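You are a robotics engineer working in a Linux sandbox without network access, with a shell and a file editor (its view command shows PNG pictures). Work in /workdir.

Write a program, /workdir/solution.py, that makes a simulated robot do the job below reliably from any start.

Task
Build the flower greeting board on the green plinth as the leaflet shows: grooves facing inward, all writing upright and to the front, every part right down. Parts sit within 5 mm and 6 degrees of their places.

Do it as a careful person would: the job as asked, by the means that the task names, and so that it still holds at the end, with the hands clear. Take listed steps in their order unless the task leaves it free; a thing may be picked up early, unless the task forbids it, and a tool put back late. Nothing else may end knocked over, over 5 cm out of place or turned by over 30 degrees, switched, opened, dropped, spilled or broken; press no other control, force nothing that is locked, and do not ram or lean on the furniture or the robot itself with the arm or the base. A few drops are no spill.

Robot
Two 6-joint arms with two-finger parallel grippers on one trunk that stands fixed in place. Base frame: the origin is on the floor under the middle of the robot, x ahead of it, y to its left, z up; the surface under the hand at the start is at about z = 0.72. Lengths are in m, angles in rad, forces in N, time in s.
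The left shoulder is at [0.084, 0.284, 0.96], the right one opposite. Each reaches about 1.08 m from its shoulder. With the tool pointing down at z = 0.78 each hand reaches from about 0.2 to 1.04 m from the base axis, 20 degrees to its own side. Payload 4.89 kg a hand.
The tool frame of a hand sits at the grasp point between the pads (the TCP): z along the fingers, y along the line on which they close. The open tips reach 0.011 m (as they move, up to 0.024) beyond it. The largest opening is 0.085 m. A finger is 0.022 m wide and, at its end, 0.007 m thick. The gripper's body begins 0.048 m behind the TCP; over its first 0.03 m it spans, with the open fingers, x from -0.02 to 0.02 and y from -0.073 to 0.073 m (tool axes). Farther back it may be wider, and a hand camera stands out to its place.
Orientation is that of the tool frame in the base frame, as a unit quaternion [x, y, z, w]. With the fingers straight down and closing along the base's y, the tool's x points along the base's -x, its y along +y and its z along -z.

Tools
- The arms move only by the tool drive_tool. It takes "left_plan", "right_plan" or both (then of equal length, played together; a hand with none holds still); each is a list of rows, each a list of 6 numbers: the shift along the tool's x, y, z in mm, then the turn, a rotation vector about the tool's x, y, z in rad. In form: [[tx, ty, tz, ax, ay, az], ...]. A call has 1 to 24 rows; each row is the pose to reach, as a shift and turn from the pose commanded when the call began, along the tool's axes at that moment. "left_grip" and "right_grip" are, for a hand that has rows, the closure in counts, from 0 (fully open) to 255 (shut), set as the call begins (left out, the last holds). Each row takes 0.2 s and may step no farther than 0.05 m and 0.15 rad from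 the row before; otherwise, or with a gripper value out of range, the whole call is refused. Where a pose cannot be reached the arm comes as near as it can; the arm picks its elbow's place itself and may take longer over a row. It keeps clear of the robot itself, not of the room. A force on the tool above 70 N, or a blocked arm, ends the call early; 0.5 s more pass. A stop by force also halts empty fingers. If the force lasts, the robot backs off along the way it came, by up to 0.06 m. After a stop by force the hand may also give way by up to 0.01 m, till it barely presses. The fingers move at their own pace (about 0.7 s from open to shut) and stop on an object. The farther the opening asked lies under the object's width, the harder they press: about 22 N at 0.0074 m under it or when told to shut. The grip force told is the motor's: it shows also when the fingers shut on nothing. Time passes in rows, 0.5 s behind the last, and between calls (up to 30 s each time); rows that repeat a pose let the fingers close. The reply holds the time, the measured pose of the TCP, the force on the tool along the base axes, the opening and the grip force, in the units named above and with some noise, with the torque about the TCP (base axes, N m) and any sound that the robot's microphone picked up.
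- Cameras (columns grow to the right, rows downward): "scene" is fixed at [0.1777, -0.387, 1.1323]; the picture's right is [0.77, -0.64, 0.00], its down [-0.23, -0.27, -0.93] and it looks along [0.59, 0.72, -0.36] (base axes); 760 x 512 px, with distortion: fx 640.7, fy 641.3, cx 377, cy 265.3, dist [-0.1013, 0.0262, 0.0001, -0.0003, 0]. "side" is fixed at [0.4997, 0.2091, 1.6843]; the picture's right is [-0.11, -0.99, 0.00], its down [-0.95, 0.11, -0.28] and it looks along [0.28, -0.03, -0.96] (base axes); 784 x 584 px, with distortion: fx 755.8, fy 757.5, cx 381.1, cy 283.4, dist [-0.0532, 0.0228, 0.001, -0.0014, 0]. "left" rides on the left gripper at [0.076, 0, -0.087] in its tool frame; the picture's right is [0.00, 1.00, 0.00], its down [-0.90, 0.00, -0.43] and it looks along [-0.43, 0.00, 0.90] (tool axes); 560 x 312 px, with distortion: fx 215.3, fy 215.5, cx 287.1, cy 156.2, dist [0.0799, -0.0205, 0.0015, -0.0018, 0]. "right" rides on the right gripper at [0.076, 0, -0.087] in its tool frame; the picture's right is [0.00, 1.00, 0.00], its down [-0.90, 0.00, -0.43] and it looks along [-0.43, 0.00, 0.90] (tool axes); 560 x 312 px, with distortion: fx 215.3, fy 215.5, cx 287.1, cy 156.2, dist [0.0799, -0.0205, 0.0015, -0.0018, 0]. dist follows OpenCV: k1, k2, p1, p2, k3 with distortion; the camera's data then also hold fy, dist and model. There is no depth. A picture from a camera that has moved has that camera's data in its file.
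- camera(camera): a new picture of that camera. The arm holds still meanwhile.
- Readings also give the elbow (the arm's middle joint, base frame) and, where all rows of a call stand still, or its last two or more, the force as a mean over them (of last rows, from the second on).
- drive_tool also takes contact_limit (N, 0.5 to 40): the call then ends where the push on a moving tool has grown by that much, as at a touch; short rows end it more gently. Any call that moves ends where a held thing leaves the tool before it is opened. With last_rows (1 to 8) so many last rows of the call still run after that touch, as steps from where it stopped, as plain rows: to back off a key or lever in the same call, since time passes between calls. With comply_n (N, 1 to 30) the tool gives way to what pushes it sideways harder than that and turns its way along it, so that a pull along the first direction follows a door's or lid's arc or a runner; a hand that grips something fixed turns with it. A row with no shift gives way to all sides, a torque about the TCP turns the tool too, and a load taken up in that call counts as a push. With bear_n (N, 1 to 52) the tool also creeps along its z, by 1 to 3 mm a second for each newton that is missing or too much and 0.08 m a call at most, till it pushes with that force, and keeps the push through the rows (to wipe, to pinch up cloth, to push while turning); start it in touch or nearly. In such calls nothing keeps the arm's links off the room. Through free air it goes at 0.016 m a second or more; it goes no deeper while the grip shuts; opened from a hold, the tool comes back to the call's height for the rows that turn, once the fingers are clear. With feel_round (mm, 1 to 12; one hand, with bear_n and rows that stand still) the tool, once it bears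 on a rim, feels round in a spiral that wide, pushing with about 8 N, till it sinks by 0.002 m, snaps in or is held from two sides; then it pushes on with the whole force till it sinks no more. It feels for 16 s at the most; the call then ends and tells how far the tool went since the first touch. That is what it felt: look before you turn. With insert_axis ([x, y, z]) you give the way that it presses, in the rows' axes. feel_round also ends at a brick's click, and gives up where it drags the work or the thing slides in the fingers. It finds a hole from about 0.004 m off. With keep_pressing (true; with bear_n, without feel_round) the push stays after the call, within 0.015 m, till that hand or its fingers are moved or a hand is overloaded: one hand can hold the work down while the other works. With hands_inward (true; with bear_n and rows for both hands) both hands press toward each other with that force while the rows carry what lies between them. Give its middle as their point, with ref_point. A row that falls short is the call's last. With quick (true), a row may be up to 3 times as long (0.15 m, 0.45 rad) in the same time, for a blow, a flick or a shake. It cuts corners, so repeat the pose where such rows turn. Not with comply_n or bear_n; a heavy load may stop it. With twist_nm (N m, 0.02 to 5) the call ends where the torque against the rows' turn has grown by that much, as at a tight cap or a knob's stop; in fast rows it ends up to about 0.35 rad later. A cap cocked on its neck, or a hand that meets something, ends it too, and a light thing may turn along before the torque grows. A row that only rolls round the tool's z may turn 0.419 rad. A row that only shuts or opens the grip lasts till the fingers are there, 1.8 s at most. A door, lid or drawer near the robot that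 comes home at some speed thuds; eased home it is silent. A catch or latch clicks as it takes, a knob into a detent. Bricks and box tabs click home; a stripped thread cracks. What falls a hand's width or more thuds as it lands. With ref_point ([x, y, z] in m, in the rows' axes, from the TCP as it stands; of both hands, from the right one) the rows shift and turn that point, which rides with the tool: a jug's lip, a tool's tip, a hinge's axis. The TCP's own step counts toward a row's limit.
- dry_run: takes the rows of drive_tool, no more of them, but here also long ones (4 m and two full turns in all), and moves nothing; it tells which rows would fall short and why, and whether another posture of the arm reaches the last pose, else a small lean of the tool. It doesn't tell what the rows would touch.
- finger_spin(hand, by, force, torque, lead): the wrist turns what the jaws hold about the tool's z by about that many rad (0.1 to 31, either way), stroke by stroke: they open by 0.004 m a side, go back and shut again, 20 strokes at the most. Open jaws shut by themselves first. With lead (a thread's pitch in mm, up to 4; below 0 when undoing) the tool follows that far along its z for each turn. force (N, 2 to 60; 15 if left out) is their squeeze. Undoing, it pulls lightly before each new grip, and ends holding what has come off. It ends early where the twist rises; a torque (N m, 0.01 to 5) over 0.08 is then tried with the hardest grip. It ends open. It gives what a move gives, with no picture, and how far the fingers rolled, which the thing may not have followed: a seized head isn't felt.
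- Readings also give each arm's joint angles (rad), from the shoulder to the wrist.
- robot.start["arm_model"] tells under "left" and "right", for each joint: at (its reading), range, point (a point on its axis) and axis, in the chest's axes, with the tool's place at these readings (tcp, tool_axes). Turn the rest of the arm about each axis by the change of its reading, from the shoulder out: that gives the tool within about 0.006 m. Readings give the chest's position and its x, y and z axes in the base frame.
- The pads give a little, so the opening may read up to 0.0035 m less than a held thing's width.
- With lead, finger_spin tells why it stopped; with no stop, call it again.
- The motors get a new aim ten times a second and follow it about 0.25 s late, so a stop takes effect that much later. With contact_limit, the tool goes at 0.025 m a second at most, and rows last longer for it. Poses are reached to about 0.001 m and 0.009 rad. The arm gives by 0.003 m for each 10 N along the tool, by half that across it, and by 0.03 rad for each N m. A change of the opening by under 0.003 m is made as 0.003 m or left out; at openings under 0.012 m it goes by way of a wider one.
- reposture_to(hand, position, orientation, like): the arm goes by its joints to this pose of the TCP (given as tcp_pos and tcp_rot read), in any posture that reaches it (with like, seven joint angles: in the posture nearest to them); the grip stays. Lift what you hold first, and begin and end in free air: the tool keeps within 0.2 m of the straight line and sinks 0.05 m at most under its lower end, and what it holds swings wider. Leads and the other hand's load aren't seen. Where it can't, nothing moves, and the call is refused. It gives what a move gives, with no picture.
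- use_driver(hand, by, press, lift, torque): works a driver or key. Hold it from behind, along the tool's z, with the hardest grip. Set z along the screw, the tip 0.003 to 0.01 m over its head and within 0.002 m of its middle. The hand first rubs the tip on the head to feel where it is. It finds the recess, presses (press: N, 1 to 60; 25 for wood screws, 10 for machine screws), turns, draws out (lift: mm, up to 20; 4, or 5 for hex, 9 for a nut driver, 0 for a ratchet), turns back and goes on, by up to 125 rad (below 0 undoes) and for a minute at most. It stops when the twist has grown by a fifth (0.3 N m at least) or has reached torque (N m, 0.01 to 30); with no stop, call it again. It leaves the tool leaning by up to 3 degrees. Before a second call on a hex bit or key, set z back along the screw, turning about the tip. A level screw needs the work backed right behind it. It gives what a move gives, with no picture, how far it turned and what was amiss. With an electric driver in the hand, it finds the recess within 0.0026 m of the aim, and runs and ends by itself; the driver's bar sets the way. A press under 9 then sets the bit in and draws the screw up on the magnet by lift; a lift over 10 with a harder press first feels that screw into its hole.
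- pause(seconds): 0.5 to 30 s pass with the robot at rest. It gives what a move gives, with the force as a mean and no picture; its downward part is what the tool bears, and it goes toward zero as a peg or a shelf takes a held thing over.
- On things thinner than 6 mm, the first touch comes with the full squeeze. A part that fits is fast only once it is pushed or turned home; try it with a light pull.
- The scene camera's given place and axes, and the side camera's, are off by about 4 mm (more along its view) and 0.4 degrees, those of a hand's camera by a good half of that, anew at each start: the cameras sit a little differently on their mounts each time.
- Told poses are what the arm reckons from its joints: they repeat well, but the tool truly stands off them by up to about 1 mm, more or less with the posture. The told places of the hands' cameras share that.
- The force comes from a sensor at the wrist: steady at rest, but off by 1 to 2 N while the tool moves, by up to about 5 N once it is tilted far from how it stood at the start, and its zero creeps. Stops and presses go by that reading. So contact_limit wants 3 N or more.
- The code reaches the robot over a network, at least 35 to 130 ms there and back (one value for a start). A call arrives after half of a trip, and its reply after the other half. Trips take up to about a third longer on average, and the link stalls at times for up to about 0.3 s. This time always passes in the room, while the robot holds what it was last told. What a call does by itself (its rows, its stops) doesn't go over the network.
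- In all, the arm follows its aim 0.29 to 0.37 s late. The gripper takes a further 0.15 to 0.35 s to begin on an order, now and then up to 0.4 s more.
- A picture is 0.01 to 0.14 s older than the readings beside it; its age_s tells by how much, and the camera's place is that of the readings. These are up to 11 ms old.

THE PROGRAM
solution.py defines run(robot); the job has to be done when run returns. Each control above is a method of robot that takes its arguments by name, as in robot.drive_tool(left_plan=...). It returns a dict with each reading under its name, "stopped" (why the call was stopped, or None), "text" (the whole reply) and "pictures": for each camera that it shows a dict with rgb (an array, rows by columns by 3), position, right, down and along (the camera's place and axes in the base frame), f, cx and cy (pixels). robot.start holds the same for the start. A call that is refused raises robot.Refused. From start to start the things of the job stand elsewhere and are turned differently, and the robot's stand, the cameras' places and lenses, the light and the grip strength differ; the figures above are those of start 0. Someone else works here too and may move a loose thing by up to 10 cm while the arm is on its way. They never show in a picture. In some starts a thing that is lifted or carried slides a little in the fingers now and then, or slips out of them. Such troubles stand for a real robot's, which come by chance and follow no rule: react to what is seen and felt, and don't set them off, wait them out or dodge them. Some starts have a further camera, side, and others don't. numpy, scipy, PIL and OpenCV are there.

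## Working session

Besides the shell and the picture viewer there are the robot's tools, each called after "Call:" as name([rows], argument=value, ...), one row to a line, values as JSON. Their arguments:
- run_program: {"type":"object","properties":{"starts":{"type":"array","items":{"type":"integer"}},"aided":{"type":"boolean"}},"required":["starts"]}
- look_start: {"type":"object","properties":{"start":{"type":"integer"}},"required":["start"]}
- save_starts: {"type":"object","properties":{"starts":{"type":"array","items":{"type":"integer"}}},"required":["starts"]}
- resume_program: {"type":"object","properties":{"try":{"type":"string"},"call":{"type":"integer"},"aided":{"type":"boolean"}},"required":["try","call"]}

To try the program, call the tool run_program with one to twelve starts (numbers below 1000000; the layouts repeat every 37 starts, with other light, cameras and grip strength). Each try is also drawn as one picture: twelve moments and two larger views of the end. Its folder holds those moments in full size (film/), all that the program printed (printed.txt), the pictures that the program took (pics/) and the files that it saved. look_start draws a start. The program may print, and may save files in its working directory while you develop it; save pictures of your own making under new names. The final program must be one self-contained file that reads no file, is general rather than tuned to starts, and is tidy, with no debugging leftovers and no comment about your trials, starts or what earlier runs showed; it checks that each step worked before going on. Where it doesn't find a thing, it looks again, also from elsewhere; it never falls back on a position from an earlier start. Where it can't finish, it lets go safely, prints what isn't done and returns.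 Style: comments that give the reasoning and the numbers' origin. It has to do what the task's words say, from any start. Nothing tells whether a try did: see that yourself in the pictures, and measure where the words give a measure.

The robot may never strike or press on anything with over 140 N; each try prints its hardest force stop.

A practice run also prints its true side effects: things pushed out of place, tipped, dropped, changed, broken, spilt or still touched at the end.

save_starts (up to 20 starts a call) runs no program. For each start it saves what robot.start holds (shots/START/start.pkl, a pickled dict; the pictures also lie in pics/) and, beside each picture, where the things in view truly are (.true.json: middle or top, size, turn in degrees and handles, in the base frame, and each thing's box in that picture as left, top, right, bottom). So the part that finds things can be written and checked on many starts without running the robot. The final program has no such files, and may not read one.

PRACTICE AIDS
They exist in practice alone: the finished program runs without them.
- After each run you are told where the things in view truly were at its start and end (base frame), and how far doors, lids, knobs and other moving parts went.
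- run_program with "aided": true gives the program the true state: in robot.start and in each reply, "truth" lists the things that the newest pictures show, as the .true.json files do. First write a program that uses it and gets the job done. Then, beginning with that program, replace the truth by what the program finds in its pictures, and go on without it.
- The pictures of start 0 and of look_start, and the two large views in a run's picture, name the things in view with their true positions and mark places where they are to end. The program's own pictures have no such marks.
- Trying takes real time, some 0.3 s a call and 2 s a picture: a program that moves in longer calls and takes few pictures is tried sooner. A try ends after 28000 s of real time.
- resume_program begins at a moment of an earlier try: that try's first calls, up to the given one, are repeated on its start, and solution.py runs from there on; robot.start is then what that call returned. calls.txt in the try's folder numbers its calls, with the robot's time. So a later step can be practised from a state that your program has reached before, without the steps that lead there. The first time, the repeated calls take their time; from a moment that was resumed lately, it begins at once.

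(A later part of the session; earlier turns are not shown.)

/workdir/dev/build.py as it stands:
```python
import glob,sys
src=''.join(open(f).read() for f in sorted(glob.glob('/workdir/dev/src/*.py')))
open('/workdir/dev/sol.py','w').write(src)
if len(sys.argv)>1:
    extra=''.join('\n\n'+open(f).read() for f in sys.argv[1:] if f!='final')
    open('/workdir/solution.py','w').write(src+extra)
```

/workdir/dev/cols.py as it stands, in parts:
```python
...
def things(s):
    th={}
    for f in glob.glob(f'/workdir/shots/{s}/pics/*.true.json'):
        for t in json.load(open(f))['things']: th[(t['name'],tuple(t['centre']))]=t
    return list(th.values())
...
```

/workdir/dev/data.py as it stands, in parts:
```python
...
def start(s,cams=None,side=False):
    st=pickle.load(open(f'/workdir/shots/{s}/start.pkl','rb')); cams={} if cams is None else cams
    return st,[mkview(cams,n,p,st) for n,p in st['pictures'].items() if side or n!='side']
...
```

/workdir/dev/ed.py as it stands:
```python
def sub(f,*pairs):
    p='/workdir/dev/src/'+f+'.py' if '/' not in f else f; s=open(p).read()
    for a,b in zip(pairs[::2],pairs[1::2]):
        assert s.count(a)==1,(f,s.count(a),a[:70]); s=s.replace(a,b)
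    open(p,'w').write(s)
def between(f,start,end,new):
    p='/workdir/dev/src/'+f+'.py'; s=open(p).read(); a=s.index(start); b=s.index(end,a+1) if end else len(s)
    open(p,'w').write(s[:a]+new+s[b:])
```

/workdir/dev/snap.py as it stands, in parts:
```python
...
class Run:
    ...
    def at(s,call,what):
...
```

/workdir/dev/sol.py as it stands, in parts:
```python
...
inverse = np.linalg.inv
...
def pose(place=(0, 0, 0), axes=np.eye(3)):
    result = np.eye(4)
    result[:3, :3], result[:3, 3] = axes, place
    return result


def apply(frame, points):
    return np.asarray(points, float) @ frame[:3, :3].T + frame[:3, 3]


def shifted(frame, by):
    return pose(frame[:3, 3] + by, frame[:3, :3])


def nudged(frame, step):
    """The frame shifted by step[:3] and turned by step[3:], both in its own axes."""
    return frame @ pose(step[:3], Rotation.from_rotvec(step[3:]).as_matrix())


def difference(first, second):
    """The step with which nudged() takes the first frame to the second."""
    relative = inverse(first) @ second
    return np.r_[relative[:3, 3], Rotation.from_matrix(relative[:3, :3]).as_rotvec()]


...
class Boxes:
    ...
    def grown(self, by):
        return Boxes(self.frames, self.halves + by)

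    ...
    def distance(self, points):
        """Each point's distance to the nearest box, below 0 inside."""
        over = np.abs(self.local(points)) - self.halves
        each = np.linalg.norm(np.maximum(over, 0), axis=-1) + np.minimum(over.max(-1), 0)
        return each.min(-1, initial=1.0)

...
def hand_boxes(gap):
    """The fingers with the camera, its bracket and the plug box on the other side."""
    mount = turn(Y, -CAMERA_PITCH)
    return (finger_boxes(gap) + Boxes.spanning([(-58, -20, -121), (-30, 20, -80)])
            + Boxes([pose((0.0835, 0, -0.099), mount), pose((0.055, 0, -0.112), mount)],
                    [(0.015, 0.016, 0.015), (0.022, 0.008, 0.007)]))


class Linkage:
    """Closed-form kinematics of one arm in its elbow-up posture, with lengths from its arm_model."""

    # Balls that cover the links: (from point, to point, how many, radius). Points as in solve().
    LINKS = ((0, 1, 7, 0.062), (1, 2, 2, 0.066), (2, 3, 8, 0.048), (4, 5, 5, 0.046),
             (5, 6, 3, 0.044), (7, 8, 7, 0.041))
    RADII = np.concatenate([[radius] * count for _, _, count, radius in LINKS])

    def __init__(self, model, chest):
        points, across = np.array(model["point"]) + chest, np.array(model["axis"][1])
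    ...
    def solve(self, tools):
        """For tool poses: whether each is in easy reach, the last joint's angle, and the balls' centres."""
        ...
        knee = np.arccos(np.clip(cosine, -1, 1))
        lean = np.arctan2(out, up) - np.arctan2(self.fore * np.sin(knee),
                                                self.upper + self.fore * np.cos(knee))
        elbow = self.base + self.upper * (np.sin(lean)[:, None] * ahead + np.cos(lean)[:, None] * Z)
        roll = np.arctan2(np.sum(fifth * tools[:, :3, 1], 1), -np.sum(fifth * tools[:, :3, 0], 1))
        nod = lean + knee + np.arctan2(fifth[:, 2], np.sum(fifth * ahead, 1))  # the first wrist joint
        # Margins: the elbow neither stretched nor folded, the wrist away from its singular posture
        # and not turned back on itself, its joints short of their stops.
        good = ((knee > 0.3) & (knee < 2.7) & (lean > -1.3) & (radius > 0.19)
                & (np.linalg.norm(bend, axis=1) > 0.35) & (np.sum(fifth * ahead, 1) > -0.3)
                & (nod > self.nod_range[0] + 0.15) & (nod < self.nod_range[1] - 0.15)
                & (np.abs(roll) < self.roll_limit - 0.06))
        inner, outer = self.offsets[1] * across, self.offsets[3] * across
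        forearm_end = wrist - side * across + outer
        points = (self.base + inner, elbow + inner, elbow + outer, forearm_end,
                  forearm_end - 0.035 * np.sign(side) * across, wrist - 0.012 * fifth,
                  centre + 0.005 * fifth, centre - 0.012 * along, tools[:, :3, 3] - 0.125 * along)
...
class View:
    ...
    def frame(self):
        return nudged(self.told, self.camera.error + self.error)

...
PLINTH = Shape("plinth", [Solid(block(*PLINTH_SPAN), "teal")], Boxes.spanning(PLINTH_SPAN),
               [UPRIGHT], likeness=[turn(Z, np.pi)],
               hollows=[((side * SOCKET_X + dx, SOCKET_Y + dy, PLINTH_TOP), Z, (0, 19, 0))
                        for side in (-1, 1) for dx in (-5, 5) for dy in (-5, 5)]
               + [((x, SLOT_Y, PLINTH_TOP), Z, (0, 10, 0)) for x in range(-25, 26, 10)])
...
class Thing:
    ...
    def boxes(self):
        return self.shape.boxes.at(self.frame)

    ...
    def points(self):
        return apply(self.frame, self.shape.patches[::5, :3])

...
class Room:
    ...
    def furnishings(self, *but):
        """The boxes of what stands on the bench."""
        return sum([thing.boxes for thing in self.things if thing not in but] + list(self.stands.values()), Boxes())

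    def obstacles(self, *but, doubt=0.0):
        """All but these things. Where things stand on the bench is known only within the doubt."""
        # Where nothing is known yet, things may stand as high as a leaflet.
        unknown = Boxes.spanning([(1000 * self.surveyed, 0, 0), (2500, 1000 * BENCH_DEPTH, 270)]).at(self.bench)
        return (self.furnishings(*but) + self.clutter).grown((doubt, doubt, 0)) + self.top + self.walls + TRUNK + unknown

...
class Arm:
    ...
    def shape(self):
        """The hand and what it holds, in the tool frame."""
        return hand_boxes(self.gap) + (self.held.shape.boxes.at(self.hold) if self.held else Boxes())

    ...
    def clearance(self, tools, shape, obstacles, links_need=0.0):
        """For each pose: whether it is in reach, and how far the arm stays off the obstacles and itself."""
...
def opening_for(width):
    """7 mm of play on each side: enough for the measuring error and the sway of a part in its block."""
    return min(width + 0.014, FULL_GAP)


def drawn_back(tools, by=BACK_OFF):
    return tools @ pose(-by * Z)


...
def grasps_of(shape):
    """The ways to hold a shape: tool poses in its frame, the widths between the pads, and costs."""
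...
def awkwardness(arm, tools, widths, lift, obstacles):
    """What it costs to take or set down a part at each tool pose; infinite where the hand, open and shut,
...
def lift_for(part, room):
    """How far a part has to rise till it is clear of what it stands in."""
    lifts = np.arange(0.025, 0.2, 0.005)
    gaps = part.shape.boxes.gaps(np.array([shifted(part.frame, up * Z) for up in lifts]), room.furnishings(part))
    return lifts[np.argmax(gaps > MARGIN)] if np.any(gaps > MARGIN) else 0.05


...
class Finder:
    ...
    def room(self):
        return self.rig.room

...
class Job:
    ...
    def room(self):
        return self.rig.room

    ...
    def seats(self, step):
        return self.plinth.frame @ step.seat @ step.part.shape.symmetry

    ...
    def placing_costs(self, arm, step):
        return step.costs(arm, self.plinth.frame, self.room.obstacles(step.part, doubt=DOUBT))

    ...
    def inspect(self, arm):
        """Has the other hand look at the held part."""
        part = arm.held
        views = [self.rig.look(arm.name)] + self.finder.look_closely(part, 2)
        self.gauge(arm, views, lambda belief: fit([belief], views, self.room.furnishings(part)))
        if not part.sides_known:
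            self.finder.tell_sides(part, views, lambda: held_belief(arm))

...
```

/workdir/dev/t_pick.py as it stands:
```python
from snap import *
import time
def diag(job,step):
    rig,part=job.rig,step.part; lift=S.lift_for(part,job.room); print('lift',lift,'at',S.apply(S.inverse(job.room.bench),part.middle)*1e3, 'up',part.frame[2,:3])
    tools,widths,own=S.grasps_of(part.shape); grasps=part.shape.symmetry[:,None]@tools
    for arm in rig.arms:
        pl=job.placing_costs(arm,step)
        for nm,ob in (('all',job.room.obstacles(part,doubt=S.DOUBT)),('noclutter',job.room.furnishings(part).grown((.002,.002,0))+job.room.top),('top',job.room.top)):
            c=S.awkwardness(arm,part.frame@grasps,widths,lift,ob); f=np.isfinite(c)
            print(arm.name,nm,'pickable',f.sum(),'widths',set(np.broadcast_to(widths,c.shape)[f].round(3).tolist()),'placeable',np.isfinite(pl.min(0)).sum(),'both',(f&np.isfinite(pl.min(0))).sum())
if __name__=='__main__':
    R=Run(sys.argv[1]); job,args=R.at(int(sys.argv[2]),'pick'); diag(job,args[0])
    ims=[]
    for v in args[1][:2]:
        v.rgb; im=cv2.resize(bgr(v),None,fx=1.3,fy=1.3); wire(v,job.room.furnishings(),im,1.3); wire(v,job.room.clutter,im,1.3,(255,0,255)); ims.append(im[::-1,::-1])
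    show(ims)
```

```bash
cd /workdir/dev; sed -n 22,60p ../runs/019_start60/debug.txt | cut -c1-190; python t_pick.py 019_start60 304; sed -n 1,110p src/60_room.py
```

```text
 145  382s  gauge 0.81 ri32/32 sc20/20 si10/10 le64/75 e0/0 slid [-1 1 2 3 1 1] err[0.8 0.3 0.9] yaw -0.1 tilt 0.2/0 | pl 0.87 e54/65
 154  396s  sits right post True 0.83 ri34/34 sc20/20 si13/13 le73/80 e0/0 [0.3 1.0 0.4 7.4 -2.8 36.5] [0.66 -0.00 -0.00 -0.27][0 0]
 154  396s DONE right post err[0.6 -0.0 0.9] yaw 1.7 tilt 0.5/0 cpu 166
 154  396s STEP red panel
 163  409s  posts ['[-100.1 20.1]', '[100.3 19.8]'] ['err[-0.5 0.4 0.5] ya', 'err[0.1 0.4 0.5] yaw'] pl 0.90
 170  423s  recognise red panel True 0.87 le73/76 le52/58 ri58/61 e32/38 err[0.4 -0.1 0.8] yaw 0.1 tilt 0.5/0
 173  432s  found red panel True 4 err[0.1 0.2 0.7] yaw 0.1 tilt 0.6/0
 181  450s  closed right gap 4.8 tcp [78 0 62] z [-0.79 0.00 -0.61] look 1 ri64/75 sc1/2 ri107/107 si43/43 e58/69 err[0.2 0.1 0.7] yaw -0.2 tilt 0.6/0
 188  466s  gauge 0.83 ri74/74 le67/81 le58/69 e0/0 slid [1 0 -2 3 -5 -3] err[0.3 -0.5 -1.1] yaw 0.4 tilt 45.4/45 | pl 0.90 e92/102
 192  479s  closed left gap 4.8 tcp [-30 0 58] z [0.00 0.00 -1.00] look ri74/74 le67/81 le58/69 e0/0 err[0.7 -0.2 -1.1] yaw 0.4 tilt 45.4/45
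 194  484s  handed right -> left
 201  496s  gauge 0.85 le25/26 ri94/98 ri46/54 e0/0 slid [0 0 2 2 10 1] err[-0.3 0.8 1.5] yaw 0.4 tilt 44.8/45 | pl 0.90 e92/102
 204  507s  closed right gap 4.8 tcp [69 0 53] z [-0.87 0.00 -0.50] look le25/26 ri94/98 ri46/54 e0/0 err[-0.5 0.5 1.7] yaw 0.7 tilt 44.9/45
 206  511s  handed left -> right
 212  518s  gauge 0.81 ri69/70 le61/76 le64/79 e0/0 slid [-0 0 -1 -3 -3 -1] err[0.9 0.0 -0.2] yaw -0.1 tilt 45.2/45 | pl 0.90 e92/102
 216  532s  closed left gap 4.8 tcp [-3 0 58] z [0.26 0.00 -0.97] look ri69/70 le61/76 le64/79 e0/0 err[0.7 -0.2 -0.1] yaw -0.3 tilt 45.1/45
 218  537s  handed right -> left
 218  537s  ! attempt no hold suits the red panel
 220  544s STEP red panel
 227  562s  gauge 0.69 le34/35 ri96/101 ri23/69 e0/0 slid [0 0 1 -1 -1 1] err[0.5 0.3 0.2] yaw -0.2 tilt 45.1/45 | pl 0.90 e92/102
 233  584s  closed right gap 4.8 tcp [70 0 51] z [-0.97 0.00 -0.26] look le34/35 ri96/101 ri23/69 e0/0 err[0.4 0.1 0.4] yaw -0.2 tilt 45.2/45
 235  589s  handed left -> right
 243  606s  gauge 0.77 ri12/13 le64/76 le63/77 e0/0 slid [-1 -0 -1 -0 -6 -0] err[0.3 -0.1 -0.2] yaw 0.2 tilt 45.6/45 | pl 0.90 e92/102
 247  622s  closed left gap 5.3 tcp [-37 0 55] z [0.71 0.00 -0.71] look ri12/13 le64/76 le63/77 e0/0 err[0.2 -0.0 -0.2] yaw 0.0 tilt 45.5/45
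 249  626s  handed right -> left
 258  654s  gauge 0.85 le67/67 ri60/70 ri89/102 e14/23 slid [-0 1 1 6 10 1] err[0.2 0.2 1.2] yaw -0.3 tilt 23.5/23 | pl 0.90 e92/102
 261  664s  closed right gap 4.8 tcp [57 0 71] z [0.13 0.00 -0.99] look le67/67 ri60/70 ri89/102 e14/23 err[-0.5 0.3 1.0] yaw -0.2 tilt 23.3/23
 263  669s  handed left -> right
 263  669s  ! attempt no hold suits the red panel
 265  676s STEP red panel
 274  692s  gauge 0.76 ri18/22 sc28/35 si16/20 le85/97 e15/40 slid [1 -0 -0 -1 -3 -1] err[0.2 -0.1 0.2] yaw -0.2 tilt 0.2/0 | pl 0.87 e45/53
 284  714s  sits red panel True 0.78 ri41/44 sc14/17 si5/6 le41/44 e0/0 [0.8 -1.1 0.7 -13.9 14.3 -3.6] [-0.00 -0.13 -0.00 -0.16][0 0]
 284  714s DONE red panel err[1.1 0.6 0.5] yaw -0.7 tilt 1.1/0 cpu 188
 284  714s STEP blue panel
 294  735s  posts ['[-100.2 20.0]', '[100.4 19.6]'] ['err[-0.6 0.5 0.5] ya', 'err[-0.1 0.0 0.5] ya'] pl 0.88
 302  757s  recognise blue panel True 0.87 ri71/75 ri47/53 ri72/74 e40/53 err[-2.0 0.2 -0.1] yaw 0.0 tilt 2.0/0
 304  761s  found blue panel True 4 err[-0.5 0.7 0.0] yaw -0.1 tilt 0.8/0
 304  761s  ! pick no hand can take the blue panel where it is
 305  766s STEP blue panel
lift 0.030000000000000002 at [138.9  151.04  39.03] up [-0.   -0.01  1.  ]
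left all pickable 0 widths set() placeable 0 both 0
left noclutter pickable 0 widths set() placeable 0 both 0
left top pickable 0 widths set() placeable 0 both 0
right all pickable 0 widths set() placeable 283 both 0
right noclutter pickable 257 widths {0.005} placeable 283 both 191
right top pickable 400 widths {0.005} placeable 283 both 283


# ---------------------------------------------------------------------------------------- the room

BENCH_DEPTH = 0.543
SIDE_WALL = 0.083  # the wall's distance from the bench's left end; the back wall stands at its edge


def bench_corner(views):
    """The frame at the bench's front left corner (x along it, y into it), from where wood shows."""
    cell = 0.005
    base = np.stack(np.meshgrid(np.arange(-0.2, 1.3, cell), np.arange(-1.1, 1.1, cell), [BENCH_Z]), -1)[:, :, 0]
    wood, seen = np.zeros((2, *base.shape[:2]))
    for view in views:
        row, column, shown = view.locate(base)
        lit = ramp(view.rgb[row, column, 1], 0.35, 0.55)  # the bench's edge and legs are darker
        wood += view.layer("wood")[row, column] * lit * shown
        seen += shown
    # Only at the bench's own height do most views agree on wood, and over more than thin streaks.
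    points, bins = base[ndimage.binary_opening(wood > 0.6 * seen, np.ones((3, 3)))], np.arange(-2, 2, cell)

    def edge(way):
        """The line across this way that has most wood in the 0.08 m behind it, and none before it."""
        before = np.r_[0, np.histogram(points @ way, bins)[0].cumsum()]
        worth = before[16:] - 3 * before[:-16]
        return worth.max(), bins[worth.argmax()]

    (area, front), heading = max((edge(turn(Z, heading)[:, 0]), heading)
                                 for heading in np.radians(np.arange(-70, 70, 0.5)))
    if area * cell ** 2 < 0.01:
        raise Trouble("the bench is not in sight")
    axes = turn(Z, heading - QUARTER)
    return pose(axes @ (np.percentile(points @ axes[:, 0], 0.3), front, BENCH_Z), axes)


class Room:
    """Everything that the arms must keep clear of."""

    def __init__(self, bench):
        self.bench, self.things, self.stands, self.clutter = bench, [], {}, Boxes()
        depth, wall = 1000 * BENCH_DEPTH, -1000 * SIDE_WALL
        self.top = Boxes.spanning([(0, 0, -700), (2500, depth, 0)]).at(bench)
        self.walls = Boxes.spanning([(wall - 300, -2000, -700), (wall, depth, 1500)],
                                    [(wall, depth, 0), (2500, depth + 300, 1500)]).at(bench)
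        self.surveyed = 0.0  # how far along the bench all things are known

    def furnishings(self, *but):
        """The boxes of what stands on the bench."""
        return sum([thing.boxes for thing in self.things if thing not in but] + list(self.stands.values()), Boxes())

    def obstacles(self, *but, doubt=0.0):
        """All but these things. Where things stand on the bench is known only within the doubt."""
        # Where nothing is known yet, things may stand as high as a leaflet.
        unknown = Boxes.spanning([(1000 * self.surveyed, 0, 0), (2500, 1000 * BENCH_DEPTH, 270)]).at(self.bench)
        return (self.furnishings(*but) + self.clutter).grown((doubt, doubt, 0)) + self.top + self.walls + TRUNK + unknown

    def stand_of(self, thing):
        """The block that a thing stands in, if it is upright at the height for that; blocks are square to the bench."""
        standing = thing.upright and thing.frame[2, 3] < BENCH_Z + 0.012
        return thing.shape.stand.at(pose(thing.frame[:3, 3], self.bench[:3, :3])) if standing else Boxes()

    def scatter(self, count=250000):
        """Random points over the bench as far as the arms reach, most of them low."""
        shares = np.random.default_rng(2).random((count, 3)) ** (1, 1, 2.5)
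        return apply(self.bench, shares * (1.2, BENCH_DEPTH, 0.18) + (0, 0, 0.002))

    def note_clutter(self, views):
        """Boxes for other things: where two views show something unknown on the bench and none bare wood."""
        cell, heights = 0.012, np.arange(0.008, 0.2, 0.012)
        grid = np.stack(np.meshgrid(np.arange(0, 1.2, cell), np.arange(0, BENCH_DEPTH, cell), heights), -1)
        points, known = apply(self.bench, grid), self.furnishings().grown(0.008)
        filled, bare = np.zeros(grid.shape[:3], int), np.zeros(grid.shape[:3], bool)
        for view in views:
            other = ndimage.binary_opening(view.layer("wood") < 0.3, np.ones((2, 2)))
            on_bench = view.ranges(self.top.grown((-0.01, -0.01, 0))) < view.ranges(known + self.walls)
            row, column, shown = view.locate(points)
            # Widened by half a cell (4 pixels from the survey's height), so that thin things count.
            filled += shown & ndimage.binary_dilation(other & on_bench & (view.robot_ranges > 8), iterations=4)[row, column]
            bare |= shown & on_bench[row, column] & ~ndimage.binary_dilation(other, iterations=4)[row, column]
        standing = np.logical_and.accumulate(~bare, axis=2) & (filled >= 2)
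        tops = ndimage.maximum_filter((standing * (heights + cell / 2)).max(2), 2)[1::2, 1::2]  # 2 x 2 to a box
        places = np.dstack([grid[1::2, 1::2, 0, :2] - cell / 2, tops / 2])[tops > 0]
        self.clutter = Boxes([pose(p) for p in places], [(cell, cell, p[2]) for p in places]).at(self.bench)

    def clear_away(self, thing):
        """Drops the clutter that has turned out to be this thing."""
        keep = thing.boxes.distance(self.clutter.frames[:, :3, 3]) > 0.02
        self.clutter = Boxes(self.clutter.frames[keep], self.clutter.halves[keep])


class Search:
    """Looks for a shape by colour: that pose is best whose faces cover most of their own colours.

    `freedom` is 0 for a thing that stands upright, 1 for one at rest in any way, 2 for one that may lean.
    """

    def __init__(self, sought, views, room, freedom):
        self.shape, self.views, self.room, self.freedom = sought.shape, views, room, freedom
        self.colours, self.channel = np.unique(self.shape.patches[:, 7].astype(int), return_inverse=True)
        self.known, self.blockers = [thing for thing in room.things if thing is not sought], room.furnishings(sought)
        self.random = np.random.default_rng(1)
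        self.ranges = [view.ranges(self.blockers) for view in views]
        self.evidence = [self.unexplained(view) for view in views]

    def unexplained(self, view):
        """Evidence for each of the shape's colours, -1 to 1; at most 0 where something known has it."""
        layers, bench = [], view.ranges(self.room.top)
        for name in (COLOURS[colour] for colour in self.colours):
            layer, alike = view.layer(name), sum((t.boxes for t in self.known if name in t.shape.colours), Boxes())
            if name in ("red", "blue") or self.shape is LEAFLET:  # fill in the print
```

View /workdir/v.png

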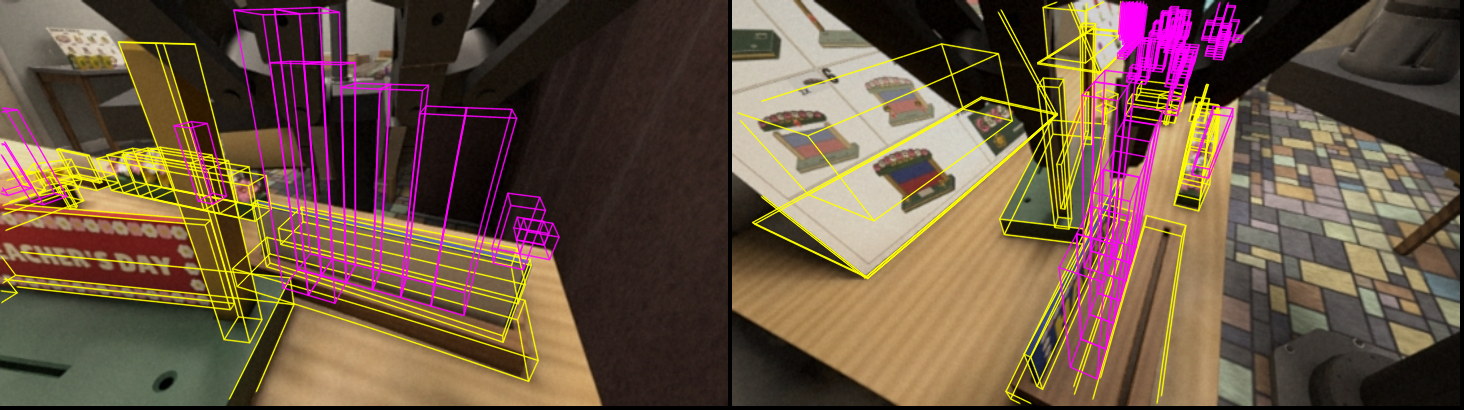

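```bash
cd /workdir/dev; cat > /tmp/c1.py <<'E'
from snap import *
for run,call in (('019_start60',304),('019_start72',200),('019_start66',200),('019_start42',200)):
    R=Run(run); job,args=R.at(call,'pick'); room=job.room
    p=S.apply(S.inverse(room.bench),room.clutter.frames[:,:3,3]); h=room.clutter.halves[:,2]*2
    print(run,'bench',room.bench[:2,3],len(p))
    for t in room.things: print('  ',t.shape.name,(S.apply(S.inverse(room.bench),t.frame[:3,3])*1e3).round(),end=';')
    print()
    print([(int(a*1e3),int(b*1e3),int(c*1e3)) for (a,b,_),c in zip(p,h) if a<0.72])
E
PYTHONPATH=.:$PYTHONPATH python /tmp/c1.py
```

```text
019_start60 bench [ 0.68 -0.06] 103
   leaflet [281. 359.   0.];   leaflet [960. 330.   0.];   plinth [305. 248.  -0.];   crown [419.  66.  -1.];   blue panel [139. 151.   6.];   name card [596.  75.   5.];   posy [530. 130.  -1.];   posy [498. 246.  -1.];   post [406. 249.   6.];   post [211. 209.   6.];   red panel [308. 229.  28.];
[(6, 5, 14), (5, 30, 26), (30, 53, 62), (389, 53, 98), (78, 125, 146), (101, 126, 146), (125, 126, 158), (149, 125, 158), (174, 126, 170), (197, 126, 170), (581, 125, 110), (653, 125, 62), (173, 149, 194), (197, 150, 194)]
019_start72 bench [ 0.7  -0.08] 66
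   leaflet [243. 344.   0.];   leaflet [952. 338.   0.];   plinth [402. 242.  -0.];   crown [372.  44.  -1.];   blue panel [137. 131.   6.];   name card [597.  70.   6.];   posy [479. 134.   0.];   posy [709.  65.   1.];   post [504. 231.   6.];   post [304. 213.   6.];   red panel [404. 222.  28.];
[]
019_start66 bench [0.54 0.59] 87
   leaflet [226. 332.   0.];   leaflet [953. 335.   0.];   plinth [268. 217.  -0.];   crown [389.  92.  -3.];   red panel [134.  72.   7.];   blue panel [135. 136.   3.];   name card [595.  71.   4.];   posy [476. 279.  -2.];   posy [614. 232.  -1.];   post [366. 189.   6.];   post [167. 205.   6.];
[(438, 486, 14), (462, 485, 26), (438, 509, 14), (462, 509, 26), (438, 533, 14), (462, 533, 14), (486, 533, 14), (582, 534, 14), (606, 533, 14), (630, 533, 14), (654, 533, 14)]
019_start42 bench [0.6  0.48] 85
   leaflet [219. 339.   0.];   leaflet [941. 338.   0.];   plinth [343. 252.  -0.];   crown [377.  59.   0.];   blue panel [125. 132.   5.];   name card [585.  70.   4.];   posy [446. 135.   1.];   posy [669. 284.  -1.];   post [241. 254.   6.];   post [439. 288.   6.];   red panel [344. 227.  31.];
[(630, 150, 62), (702, 150, 62), (702, 222, 26), (630, 534, 14), (654, 534, 14)]
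```

```bash
cd /workdir/dev; for r in 72 66; do grep -n -A14 "STEP name card" ../runs/019_start$r/debug.txt | head -16 | cut -c1-175; done; sed -n 110,212p src/60_room.py
```

```text
62: 328  679s STEP name card
63- 337  700s  recognise name card True 0.74 le26/33 ri24/28 ri31/32 e9/16 err[-0.5 0.2 0.4] yaw 0.1 tilt 0.1/0
64- 340  710s  found name card True 4 err[-0.5 0.1 0.4] yaw 0.1 tilt 0.2/0
65- 349  727s  closed left gap 2.9 tcp [-39 0 33] z [0.83 0.00 -0.56] look 33 sc21/21 ri11/12 le6/18 si20/21 e16/32 err[-0.6 0.2 0.4] yaw -0.0 tilt 0.1/0
66- 357  744s  gauge 0.56 le1/5 ri14/31 ri32/34 e1/3 slid [-1 0 0 1 1 -1] err[-1.3 -0.2 0.2] yaw 0.0 tilt 38.7/39 | pl 0.80 e65/68
67- 362  762s  closed right gap 2.9 tcp [7 0 17] z [-0.71 0.00 -0.71] look le1/5 ri14/31 ri32/34 e1/3 err[-1.2 -0.2 0.1] yaw 0.0 tilt 38.8/39
68- 364  766s  handed left -> right
69- 364  766s  ! hand_over the name card cannot be passed to the other hand
70: 366  773s STEP name card
71- 366  773s  ! hand_over the name card cannot be passed to the other hand
72: 367  778s STEP name card
73- 367  778s  ! hand_over the name card cannot be passed to the other hand
74- 372  798s   felt 4 short [-0.7 -0.5 9.0] F [0.1, -0.2, -0.2]
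75- 374  802s  set down
76: 374  802s STEP name card
77- 381  818s  recognise name card True 0.58 ri37/53 ri31/53 ri35/53 e0/0 err[-1.1 -0.0 0.0] yaw -79.8 tilt 90.0/90
72: 365  751s STEP name card
73- 371  762s  recognise name card True 0.74 ri29/32 ri26/32 ri28/33 e19/27 err[-0.5 0.0 0.5] yaw 179.8 tilt 0.5/0
74- 374  771s  found name card True 4 err[-0.5 0.0 0.3] yaw -0.1 tilt 0.6/0
75- 385  800s  closed left gap 64.0 tcp [0 -8 32] z [0.00 0.50 -0.87] look /32 sc17/17 ri14/15 le22/23 si7/7 e36/50 err[-0.2 -0.6 0.2] yaw -0.1 tilt 0.4/0
76- 394  816s  ! gauge the name card cannot be made out in the fingers
77: 395  821s STEP name card
78- 402  824s  gauge 0.37 le17/29 ri1/1 e0/0 slid [0 -1 -1 -14 -0 -1] err[0.3 -0.3 2.1] yaw -0.4 tilt 0.7/0 | pl 0.81 e40/41
79- 410  844s  gauge 0.72 le22/29 ri33/39 ri25/25 e0/0 slid [1 1 -4 8 1 3] err[1.0 -0.1 0.3] yaw -0.2 tilt 123.7/124 | pl 0.81 e40/41
80- 415  862s  closed right gap 2.7 tcp [1 0 0] z [-0.13 0.00 0.99] look le22/29 ri33/39 ri25/25 e0/0 err[0.9 -0.2 0.4] yaw 0.1 tilt 123.9/124
81- 417  867s  handed left -> right
82- 423  876s  gauge 0.65 ri16/17 le30/32 le26/45 e0/0 slid [-0 1 -0 -1 -13 5] err[1.0 -0.9 -0.3] yaw 0.5 tilt 124.5/124 | pl 0.81 e40/41
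83- 426  886s  closed left gap 64.0 tcp [0 -3 33] z [0.00 0.83 -0.56] look ri16/17 le30/32 le26/45 e0/0 err[1.0 -0.9 -0.3] yaw 0.6 tilt 124.6/124
84- 428  890s  handed right -> left
85- 435  906s  gauge 0.70 le21/31 ri23/24 ri29/35 e0/0 slid [0 -1 0 -5 10 -4] err[0.4 -0.6 0.1] yaw 0.3 tilt 124.3/124 | pl 0.81 e40/41
86- 438  918s  closed right gap 3.2 tcp [7 0 3] z [-0.71 0.00 0.71] look le21/31 ri23/24 ri29/35 e0/0 err[0.1 -0.6 0.2] yaw 0.1 tilt 124.3/124
87- 440  923s  handed left -> right
            if name in ("red", "blue") or self.shape is LEAFLET:  # fill in the print
                layer = cv2.morphologyEx(layer, cv2.MORPH_CLOSE, np.ones((31, 31) if self.shape is LEAFLET else (7, 7)))
            if name in LEAFLET.colours:
                alike += self.room.walls + TRUNK
            layers.append(np.minimum(2 * layer - 1, view.ranges(alike.grown(0.004)) >= bench))
        return np.stack(layers, -1)

    def readings(self, points, layers):
        """For each view: the evidence (..., colour) at the points, 0 for those that it cannot see."""
        for view, evidence, ranges in zip(self.views, layers, self.ranges):
            row, column, shown = view.locate(points)
            shown &= np.linalg.norm(points - view.frame[:3, 3], axis=-1) < ranges[row, column] + 0.003
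            yield view, evidence[row, column] * shown[..., None]

    def score(self, frames, strictness=1.0):
        """The area (summed over the views) that shows the right colour, less that which doesn't."""
        patches, axes = self.shape.patches, frames[:, :3, :3].swapaxes(1, 2)
        normals, total = patches[:, 3:6] @ axes, 0
        sunk = np.outer(frames[:, 2, 2] > 0.98, patches[:, 2] < self.shape.stand.highest)
        for view, values in self.readings(patches[:, :3] @ axes + frames[:, None, :3, 3], self.evidence):
            values = values[:, np.arange(len(patches)), self.channel] * ~sunk
            facing = np.einsum("npi,ni->np", normals, unit(view.frame[:3, 3] - frames[:, :3, 3]))
            # Seen at a grazing angle, a face mirrors the bench; so it is not held against the pose.
            against = np.minimum(values, 0) * strictness * ramp(facing, 0.2, 0.6)
            total += (against + np.maximum(values, 0)) * np.maximum(facing, 0) @ patches[:, 6]
        return total

    def clouds(self, points):
        """Clusters of the points that the views agree to have one of the colours, the surest first."""
        widened = [ndimage.maximum_filter(evidence, (4, 4, 1)) for evidence in self.evidence]
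        agreement = sum(np.minimum(values, 1.5 * values).max(-1) for _, values in self.readings(points, widened))
        points, weights = points[agreement > 1.2][:6000], agreement[agreement > 1.2][:6000] ** 3
        while len(points) > 2:
            seeds = points[self.random.choice(len(points), 300, p=weights / weights.sum())]
            near = np.linalg.norm(seeds[:, None] - points, axis=-1) < 0.55 * self.shape.length
            members = near[np.argmax(near @ weights)]
            yield points[members], weights[members] / weights[members].sum()
            points, weights = points[~members], weights[~members]

    def guesses(self, points, weights, count=900):
        """Poses at rest that put some point of the shape on some point of the cloud."""
        frames = np.tile(np.eye(4), (count, 1, 1))
        spins = self.random.uniform(-1, 1, count) * (0.3 if self.shape is LEAFLET else np.pi)  # it faces the front
        frames[:, :3, :3] = (self.room.bench[:3, :3] @ Rotation.from_rotvec(np.outer(spins, Z)).as_matrix()
                             @ self.random.choice(self.shape.rests if self.freedom else [UPRIGHT], count))
        own = np.einsum("nij,nj->ni", frames[:, :3, :3], self.random.choice(self.shape.patches[:, :3], count))
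        frames[:, :3, 3] = self.random.choice(points, count, p=weights) - own
        return frames

    def settle(self, frames):
        """Sets each pose on the bench, or on the block beneath its middle, whichever is nearer."""
        lowest = (self.shape.corners @ frames[:, 2, :3].T).min(0) + frames[:, 2, 3]
        level = (self.blockers.frames[:, 2, 2] > 0.98) & (self.freedom > 0)
        inside = (abs(self.blockers.local(frames[:, :3] @ np.r_[self.shape.middle, 1])) < self.blockers.halves)
        tops = np.where(inside[..., :2].all(-1) & level, self.blockers.frames[:, 2, 3] + self.blockers.halves[:, 2], 0)
        in_stand = len(self.shape.stand.frames) * (frames[:, 2, 2] > 0.98)
        floors = np.c_[BENCH_Z + STAND_FLOOR * in_stand, tops]
        floor = floors[np.arange(len(frames)), abs(floors - lowest[:, None]).argmin(1)]
        frames[:, 2, 3] += np.maximum(BENCH_Z - lowest, 0) if self.freedom == 2 else floor - lowest
        return frames

    def climb(self, frames):
        """The best pose after rounds of keeping the best few and trying ever smaller changes of them."""
        axes = np.array([self.freedom == 2, self.freedom == 2, 1])
        for step, strictness in zip(np.geomspace(0.1 * self.shape.length, 0.001, 9), np.linspace(0.3, 1.5, 9)):
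            best = frames[np.argsort(-self.score(self.settle(frames), strictness))[:12]]
            frames = np.repeat(best, 12, axis=0)
            changes = self.random.normal(0, step, (len(frames), 6)) * (self.random.random((len(frames), 6)) < 0.6)
            changes[::12] = 0
            swing = Rotation.from_rotvec(changes[:, 3:] * axes * 3 / self.shape.length).as_matrix()
            arm = frames[:, :3, :3] @ self.shape.middle
            frames[:, :3, 3] += changes[:, :3] + arm - np.einsum("nij,nj->ni", swing, arm)
            frames[:, :3, :3] = swing @ frames[:, :3, :3]
        return best[0]

    def fitted(self, frame):
        thing = Thing(self.shape, frame)
        fit([resting(thing, self.freedom == 2)], self.views, self.blockers + self.room.stand_of(thing))
        return thing

    def candidates(self, points, count=6):
        """The fitted thing for each of the surest clouds among the points, the best outline first."""
        found = [self.fitted(self.climb(self.guesses(*cloud))) for cloud in itertools.islice(self.clouds(points), count)]
        solid = sum((t.boxes for t in self.known if t.shape is not PLINTH), self.room.walls)
        found = [thing for thing in found if solid.distance(apply(thing.frame, self.shape.patches[:, :3])).min() > -0.012]
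        found.sort(key=lambda thing: -thing.match())
        if found and self.shape.length > 0.15:  # only its ends tell where a long thing is, so try it lengthways
            way = found[0].frame[:3, self.shape.size.argmax()] * (1, 1, 0)
            slid = [self.fitted(shifted(found[0].frame, by * way)) for by in (-0.02, -0.01, 0.01, 0.02)]
            found[0] = max(found[:1] + slid, key=Thing.match)
        return found


def resting(thing, leaning=False):
    """The belief about a thing at rest: what stands may sway in its block, what lies on a face is level."""
    height, tilt = 0.0003, 0.001
    if thing.shape.steady:
        thing.frame = pose((*thing.frame[:2, 3], BENCH_Z), turn(Z, np.arctan2(thing.frame[1, 0], thing.frame[0, 0])))
    elif leaning:
        height, tilt = 0.01, 0.3
    elif thing.upright or thing.shape in (POSY, CROWN):
        height, tilt = 0.003, 0.03 if thing.upright else 0.2
    return thing, pose(thing.middle), (0.01, 0.01, height, tilt, tilt, 0.15)
```

```bash
cd /workdir/dev; python - <<'E'
from ed import *
sub('60_room','''        points, known = apply(self.bench, grid), self.furnishings().grown(0.008)
''','''        points, known = apply(self.bench, grid), self.furnishings().grown(0.008)
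        apart_from_known = known.distance(points[:, :, 0]) > 0.02  # what is nearer is their shadow, or their error
''','''(filled >= 2)
''','''(filled >= 2) & apart_from_known[..., None]
''')
E
python build.py; cat > /tmp/c2.py <<'E'
from snap import *
def margins(job,frame,step,verbose=False):
    board=sum((st.part.shape.boxes.at(st.seat) for st in job.steps[:7]),S.PLINTH.boxes).at(frame)
    others=job.room.obstacles(job.plinth,*(s.part for s in job.steps))
    tools,widths,own=S.grasps_of(step.part.shape); T=frame@step.seat@tools; out=[]
    for arm in job.rig.arms:
        m=np.full(len(T),1.); ok=T[:,2,2]<0.05
        for w in np.unique(widths):
            sel=(widths==w)&ok
            for gap,back,up in ((w,0,0),(S.opening_for(w),0,0),(S.opening_for(w),.05,0),(w,0,.028),(S.opening_for(w),.025,0)):
                P=S.pose(up*S.Z)@S.drawn_back(T[sel],back); g,gaps=arm.clearance(P,S.hand_boxes(gap),board+others,links_need=.01)
                m[sel]=np.minimum(m[sel],np.where(g,gaps,-1))
        m[~ok]=-1; out.append(m)
        if verbose:
            for i in np.argsort(-m)[:8]:
                if m[i]>-0.01: print(arm.name,'%.1f'%(m[i]*1e3),'w',widths[i],'tcp',(tools[i,:3,3]*1e3).round(),'z',tools[i,:3,2],'x',tools[i,:3,0])
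    return np.max(out)*1e3
if __name__=='__main__':
  for run,call in (('019_start60',304),('019_start72',340),('019_start66',374)):
    R=Run(run); job,args=R.at(call,'pick'); f=job.plinth.frame; B=job.room.bench
    lf=job.room.things[0].frame
    print(run,'bench heading',np.degrees(np.arctan2(B[1,0],B[0,0])).round(),'plinth',f[:2,3],S.difference(B,f)*[1e3,1e3,1e3,57.3,57.3,57.3],'leaflet in plinth',S.difference(f,lf)*[1e3,1e3,1e3,57.3,57.3,57.3])
    margins(job,f,job.steps[7],True)
    for dy in (0,.015,.03,.045): print(dy,[round(margins(job,S.nudged(f,(0,dy,0,0,0,a)),job.steps[7]),1) for a in (-.45,-.3,-.15,0,.15,.3,.45)])
E
PYTHONPATH=.:$PYTHONPATH python /tmp/c2.py
```

```text
019_start60 bench heading -133.0 plinth [ 0.66 -0.45] [ 304.73  248.13   -0.06   -0.02    0.01 -168.49] leaflet in plinth [   0.67 -113.75    0.23   -0.07   -0.13  165.08]
right 11.9 w 0.064 tcp [ 0. -9. 45.] z [ 0.    0.56 -0.83] x [-0.    0.83  0.56]
right 10.2 w 0.064 tcp [ 0. -5. 47.] z [ 0.    0.32 -0.95] x [ 0.   -0.95 -0.32]
right 9.6 w 0.064 tcp [  0. -11.  45.] z [ 0.    0.32 -0.95] x [ 0.   -0.95 -0.32]
right 9.4 w 0.064 tcp [  0. -14.  43.] z [ 0.    0.5  -0.87] x [-0.    0.87  0.5 ]
right 9.0 w 0.064 tcp [  0. -10.  45.] z [ 0.    0.26 -0.97] x [ 0.   -0.97 -0.26]
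right 8.5 w 0.064 tcp [ 0. -6. 40.] z [ 0.    0.56 -0.83] x [-0.    0.83  0.56]
right 8.5 w 0.064 tcp [ 0. -9. 39.] z [ 0.    0.32 -0.95] x [ 0.   -0.95 -0.32]
right 8.2 w 0.064 tcp [ 0. -3. 41.] z [ 0.    0.32 -0.95] x [ 0.   -0.95 -0.32]
0 [np.float64(11.9), np.float64(10.8), np.float64(11.7), np.float64(11.9), np.float64(11.9), np.float64(13.5), np.float64(13.5)]
0.015 [np.float64(15.9), np.float64(15.9), np.float64(15.9), np.float64(15.9), np.float64(13.5), np.float64(13.5), np.float64(13.5)]
0.03 [np.float64(15.9), np.float64(15.9), np.float64(15.9), np.float64(15.9), np.float64(13.5), np.float64(13.5), np.float64(13.5)]
0.045 [np.float64(15.9), np.float64(15.9), np.float64(15.9), np.float64(15.9), np.float64(13.5), np.float64(13.5), np.float64(13.5)]
019_start72 bench heading -135.0 plinth [ 0.59 -0.53] [ 402.74  242.25    0.1    -0.      0.   -174.95] leaflet in plinth [ 149.67 -115.79    0.16    0.02   -0.12  174.68]
right 9.4 w 0.064 tcp [  0. -14.  43.] z [ 0.    0.5  -0.87] x [-0.    0.87  0.5 ]
right 9.0 w 0.064 tcp [  0. -10.  45.] z [ 0.    0.26 -0.97] x [ 0.   -0.97 -0.26]
right 7.5 w 0.064 tcp [ 0. -9. 39.] z [ 0.    0.26 -0.97] x [ 0.   -0.97 -0.26]
right 6.4 w 0.064 tcp [  0. -11.  38.] z [ 0.    0.5  -0.87] x [-0.    0.87  0.5 ]
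right 6.3 w 0.064 tcp [ 0. -5. 47.] z [ 0.    0.32 -0.95] x [ 0.   -0.95 -0.32]
right 5.3 w 0.064 tcp [ 0. -3. 41.] z [ 0.    0.32 -0.95] x [ 0.   -0.95 -0.32]
right 4.5 w 0.064 tcp [ 0. -9. 45.] z [ 0.    0.56 -0.83] x [-0.    0.83  0.56]
right 4.2 w 0.064 tcp [ 0. -6. 40.] z [ 0.    0.56 -0.83] x [-0.    0.83  0.56]
0 [np.float64(11.9), np.float64(9.4), np.float64(9.4), np.float64(9.4), np.float64(9.4), np.float64(11.9), np.float64(14.5)]
0.015 [np.float64(15.7), np.float64(14.2), np.float64(13.3), np.float64(13.2), np.float64(11.9), np.float64(11.9), np.float64(15.9)]
0.03 [np.float64(15.9), np.float64(15.9), np.float64(15.9), np.float64(15.9), np.float64(13.5), np.float64(13.5), np.float64(14.5)]
0.045 [np.float64(15.9), np.float64(15.9), np.float64(15.9), np.float64(15.9), np.float64(13.5), np.float64(13.5), np.float64(13.5)]
019_start66 bench heading -90.0 plinth [0.76 0.32] [268.01 216.63  -0.05  -0.03  -0.   175.22] leaflet in plinth [  51.04 -111.64    0.21    0.03    0.12 -175.2 ]
left 3.4 w 0.064 tcp [ 0. -8. 34.] z [ 0.    0.5  -0.87] x [-0.    0.87  0.5 ]
left 3.4 w 0.064 tcp [ 0. -8. 45.] z [ 0.    0.5  -0.87] x [-0.    0.87  0.5 ]
left 1.4 w 0.064 tcp [ 0. -8. 32.] z [ 0.    0.5  -0.87] x [-0.    0.87  0.5 ]
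left 1.1 w 0.064 tcp [  0. -13.  44.] z [ 0.    0.44 -0.9 ] x [-0.    0.9   0.44]
left 0.4 w 0.064 tcp [ 0. -5. 40.] z [ 0.    0.5  -0.87] x [-0.    0.87  0.5 ]
left -1.6 w 0.064 tcp [ 0. -5. 29.] z [ 0.    0.5  -0.87] x [-0.    0.87  0.5 ]
left -1.6 w 0.064 tcp [  0. -11.  39.] z [ 0.    0.44 -0.9 ] x [-0.    0.9   0.44]
left -3.1 w 0.064 tcp [ 0. -2. 34.] z [ 0.    0.5  -0.87] x [-0.    0.87  0.5 ]
0 [np.float64(15.9), np.float64(15.9), np.float64(14.1), np.float64(3.4), np.float64(6.4), np.float64(9.4), np.float64(15.4)]
0.015 [np.float64(15.9), np.float64(15.9), np.float64(15.9), np.float64(9.4), np.float64(9.4), np.float64(11.9), np.float64(15.9)]
0.03 [np.float64(15.9), np.float64(15.9), np.float64(15.9), np.float64(11.9), np.float64(11.9), np.float64(13.5), np.float64(15.9)]
0.045 [np.float64(15.9), np.float64(15.9), np.float64(15.9), np.float64(13.5), np.float64(13.5), np.float64(13.5), np.float64(15.9)]
```

```bash
cd /workdir/dev; grep -n "apart_from_known" src/60_room.py | head -3; cat > /tmp/c3.py <<'E'
from snap import *
R=Run('019_start72'); job,args=R.at(340,'pick'); step=args[0]; part=step.part; rig=job.rig
tools,widths,own=S.grasps_of(part.shape); arm=rig.arms[1]; lift=S.lift_for(part,job.room)
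pl=job.placing_costs(arm,step)[0]; ob=job.room.obstacles(part,doubt=S.DOUBT)
pk=S.awkwardness(arm,part.frame@tools,widths,lift,ob)
print('card',part.middle,'lift',lift)
for i in np.flatnonzero(np.isfinite(pl)):
    T=part.frame@tools[i]; g,roll,_=arm.linkage.solve(np.array([T,S.drawn_back(T),S.shifted(T,lift*S.Z)]))
    gaps=arm.clearance(np.array([T,S.drawn_back(T),S.shifted(T,lift*S.Z)]),S.hand_boxes(.078),ob,.01)[1]
    Tp=job.seats(step)[0]@tools[i]
    print('tcp',(tools[i,:3,3]*1e3).round(),'z',tools[i,:3,2],'x',tools[i,:3,0],'place %.2f pick %.2f'%(pl[i],pk[i]),g,roll,(gaps*1e3).round(),'roll at seat',arm.linkage.solve(Tp[None])[1])
E
PYTHONPATH=.:$PYTHONPATH python /tmp/c3.py
```

```text
72:        apart_from_known = known.distance(points[:, :, 0]) > 0.02  # what is nearer is their shadow, or their error
81:        standing = np.logical_and.accumulate(~bare, axis=2) & (filled >= 2) & apart_from_known[..., None]
card [ 0.33 -0.55  0.75] lift 0.025
tcp [ 0. -2. 34.] z [ 0.    0.56 -0.83] x [-0.    0.83  0.56] place 1.76 pick inf [False False False] [2.91 2.83 2.91] [ -45. -190.  -57.] roll at seat [0.15]
tcp [ 0. -1. 35.] z [ 0.    0.32 -0.95] x [ 0.   -0.95 -0.32] place 1.27 pick inf [False False False] [-0.18 -0.19 -0.18] [ 9. 30. 30.] roll at seat [-2.96]
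tcp [ 0. -6. 40.] z [ 0.    0.56 -0.83] x [-0.    0.83  0.56] place 1.47 pick inf [False False False] [2.9  2.81 2.9 ] [ -55.  -80. -144.] roll at seat [0.15]
tcp [ 0. -3. 41.] z [ 0.    0.32 -0.95] x [ 0.   -0.95 -0.32] place 1.10 pick inf [False False False] [-0.18 -0.2  -0.18] [16. 30. 30.] roll at seat [-2.96]
tcp [ 0. -8. 45.] z [ 0.    0.5  -0.87] x [-0.    0.87  0.5 ] place 1.42 pick inf [False False False] [2.92 2.85 2.92] [-31.  30. -48.] roll at seat [0.16]
tcp [ 0. -9. 45.] z [ 0.    0.56 -0.83] x [-0.    0.83  0.56] place 1.32 pick inf [False False False] [2.89 2.79 2.89] [ -69.  -95. -142.] roll at seat [0.15]
tcp [ 0. -4. 47.] z [ 0.    0.26 -0.97] x [ 0.   -0.97 -0.26] place 1.33 pick inf [False False False] [-0.17 -0.18 -0.17] [22. 30. 30.] roll at seat [-2.95]
tcp [ 0. -5. 47.] z [ 0.    0.32 -0.95] x [ 0.   -0.95 -0.32] place 0.93 pick inf [False False False] [-0.18 -0.2  -0.18] [21. 30. 30.] roll at seat [-2.96]
tcp [ 0. -8. 32.] z [ 0.    0.5  -0.87] x [-0.    0.87  0.5 ] place 1.47 pick inf [False False False] [2.92 2.85 2.92] [-19.  30. -29.] roll at seat [0.16]
tcp [ 0. -7. 33.] z [ 0.    0.26 -0.97] x [ 0.   -0.97 -0.26] place 1.05 pick inf [False False False] [-0.17 -0.18 -0.17] [ 8. 30. 30.] roll at seat [-2.95]
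tcp [  0. -11.  38.] z [ 0.    0.5  -0.87] x [-0.    0.87  0.5 ] place 1.16 pick inf [False False False] [2.91 2.84 2.91] [-47.  30. -68.] roll at seat [0.16]
tcp [ 0. -9. 39.] z [ 0.    0.26 -0.97] x [ 0.   -0.97 -0.26] place 0.88 pick inf [False False False] [-0.17 -0.19 -0.17] [14. 30. 30.] roll at seat [-2.95]
tcp [  0. -14.  43.] z [ 0.    0.5  -0.87] x [-0.    0.87  0.5 ] place 0.91 pick inf [False False False] [2.9  2.83 2.9 ] [-59.  30. -58.] roll at seat [0.16]
tcp [  0. -10.  45.] z [ 0.    0.26 -0.97] x [ 0.   -0.97 -0.26] place 0.75 pick inf [False False False] [-0.17 -0.19 -0.17] [20. 30. 30.] roll at seat [-2.95]
tcp [ 0. -8. 34.] z [ 0.    0.5  -0.87] x [-0.    0.87  0.5 ] place 1.42 pick inf [False False False] [2.92 2.85 2.92] [-24.  30. -38.] roll at seat [0.16]
tcp [ 0. -4. 36.] z [ 0.    0.26 -0.97] x [ 0.   -0.97 -0.26] place 1.20 pick inf [False False False] [-0.17 -0.18 -0.17] [11. 30. 30.] roll at seat [-2.95]
```

```bash
cd /workdir/dev; cat >> /tmp/c3.py <<'E'
import inspect,textwrap
src=textwrap.dedent(inspect.getsource(S.Linkage.solve)).replace("    good = (","    print('knee',knee,'lean',lean,'radius',radius,'bend',np.linalg.norm(bend,axis=1),'f.a',np.sum(fifth*ahead,1),'nod',nod,self.nod_range)\n    good = (")
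exec(src,vars(S)); 
for i in np.flatnonzero(np.isfinite(pl))[[9,13,12]]:
    T=part.frame@tools[i]; S.solve(arm.linkage,np.array([T,S.drawn_back(T),S.shifted(T,lift*S.Z)]))
print(R.start['arm_model']['right']['range'])
E
PYTHONPATH=.:$PYTHONPATH python /tmp/c3.py | tail -4
```

```text
knee [2.93 2.92 2.92] lean [ 0.41 -0.14  0.14] radius [0.23 0.22 0.23] bend [1. 1. 1.] f.a [0.97 0.97 0.97] nod [3.59 3.04 3.31] [-1.15192, 4.76475]
knee [2.93 2.91 2.91] lean [ 0.27 -0.28  0.  ] radius [0.23 0.22 0.23] bend [1. 1. 1.] f.a [0.97 0.97 0.97] nod [3.46 2.89 3.17] [-1.15192, 4.76475]
knee [3.09 3.14 3.14] lean [ 1.89 -0.65  1.8 ] radius [0.18 0.15 0.18] bend [0.99 0.98 0.99] f.a [0.87 0.88 0.87] nod [5.49 2.99 5.45] [-1.15192, 4.76475]
[[-2.96706, 2.96706], [-1.65806, 1.95477], [0.0, 0.0], [0.03491, 2.86234], [-1.15192, 4.76475], [-2.96706, 2.96706], [-3.05433, 3.05433]]
```

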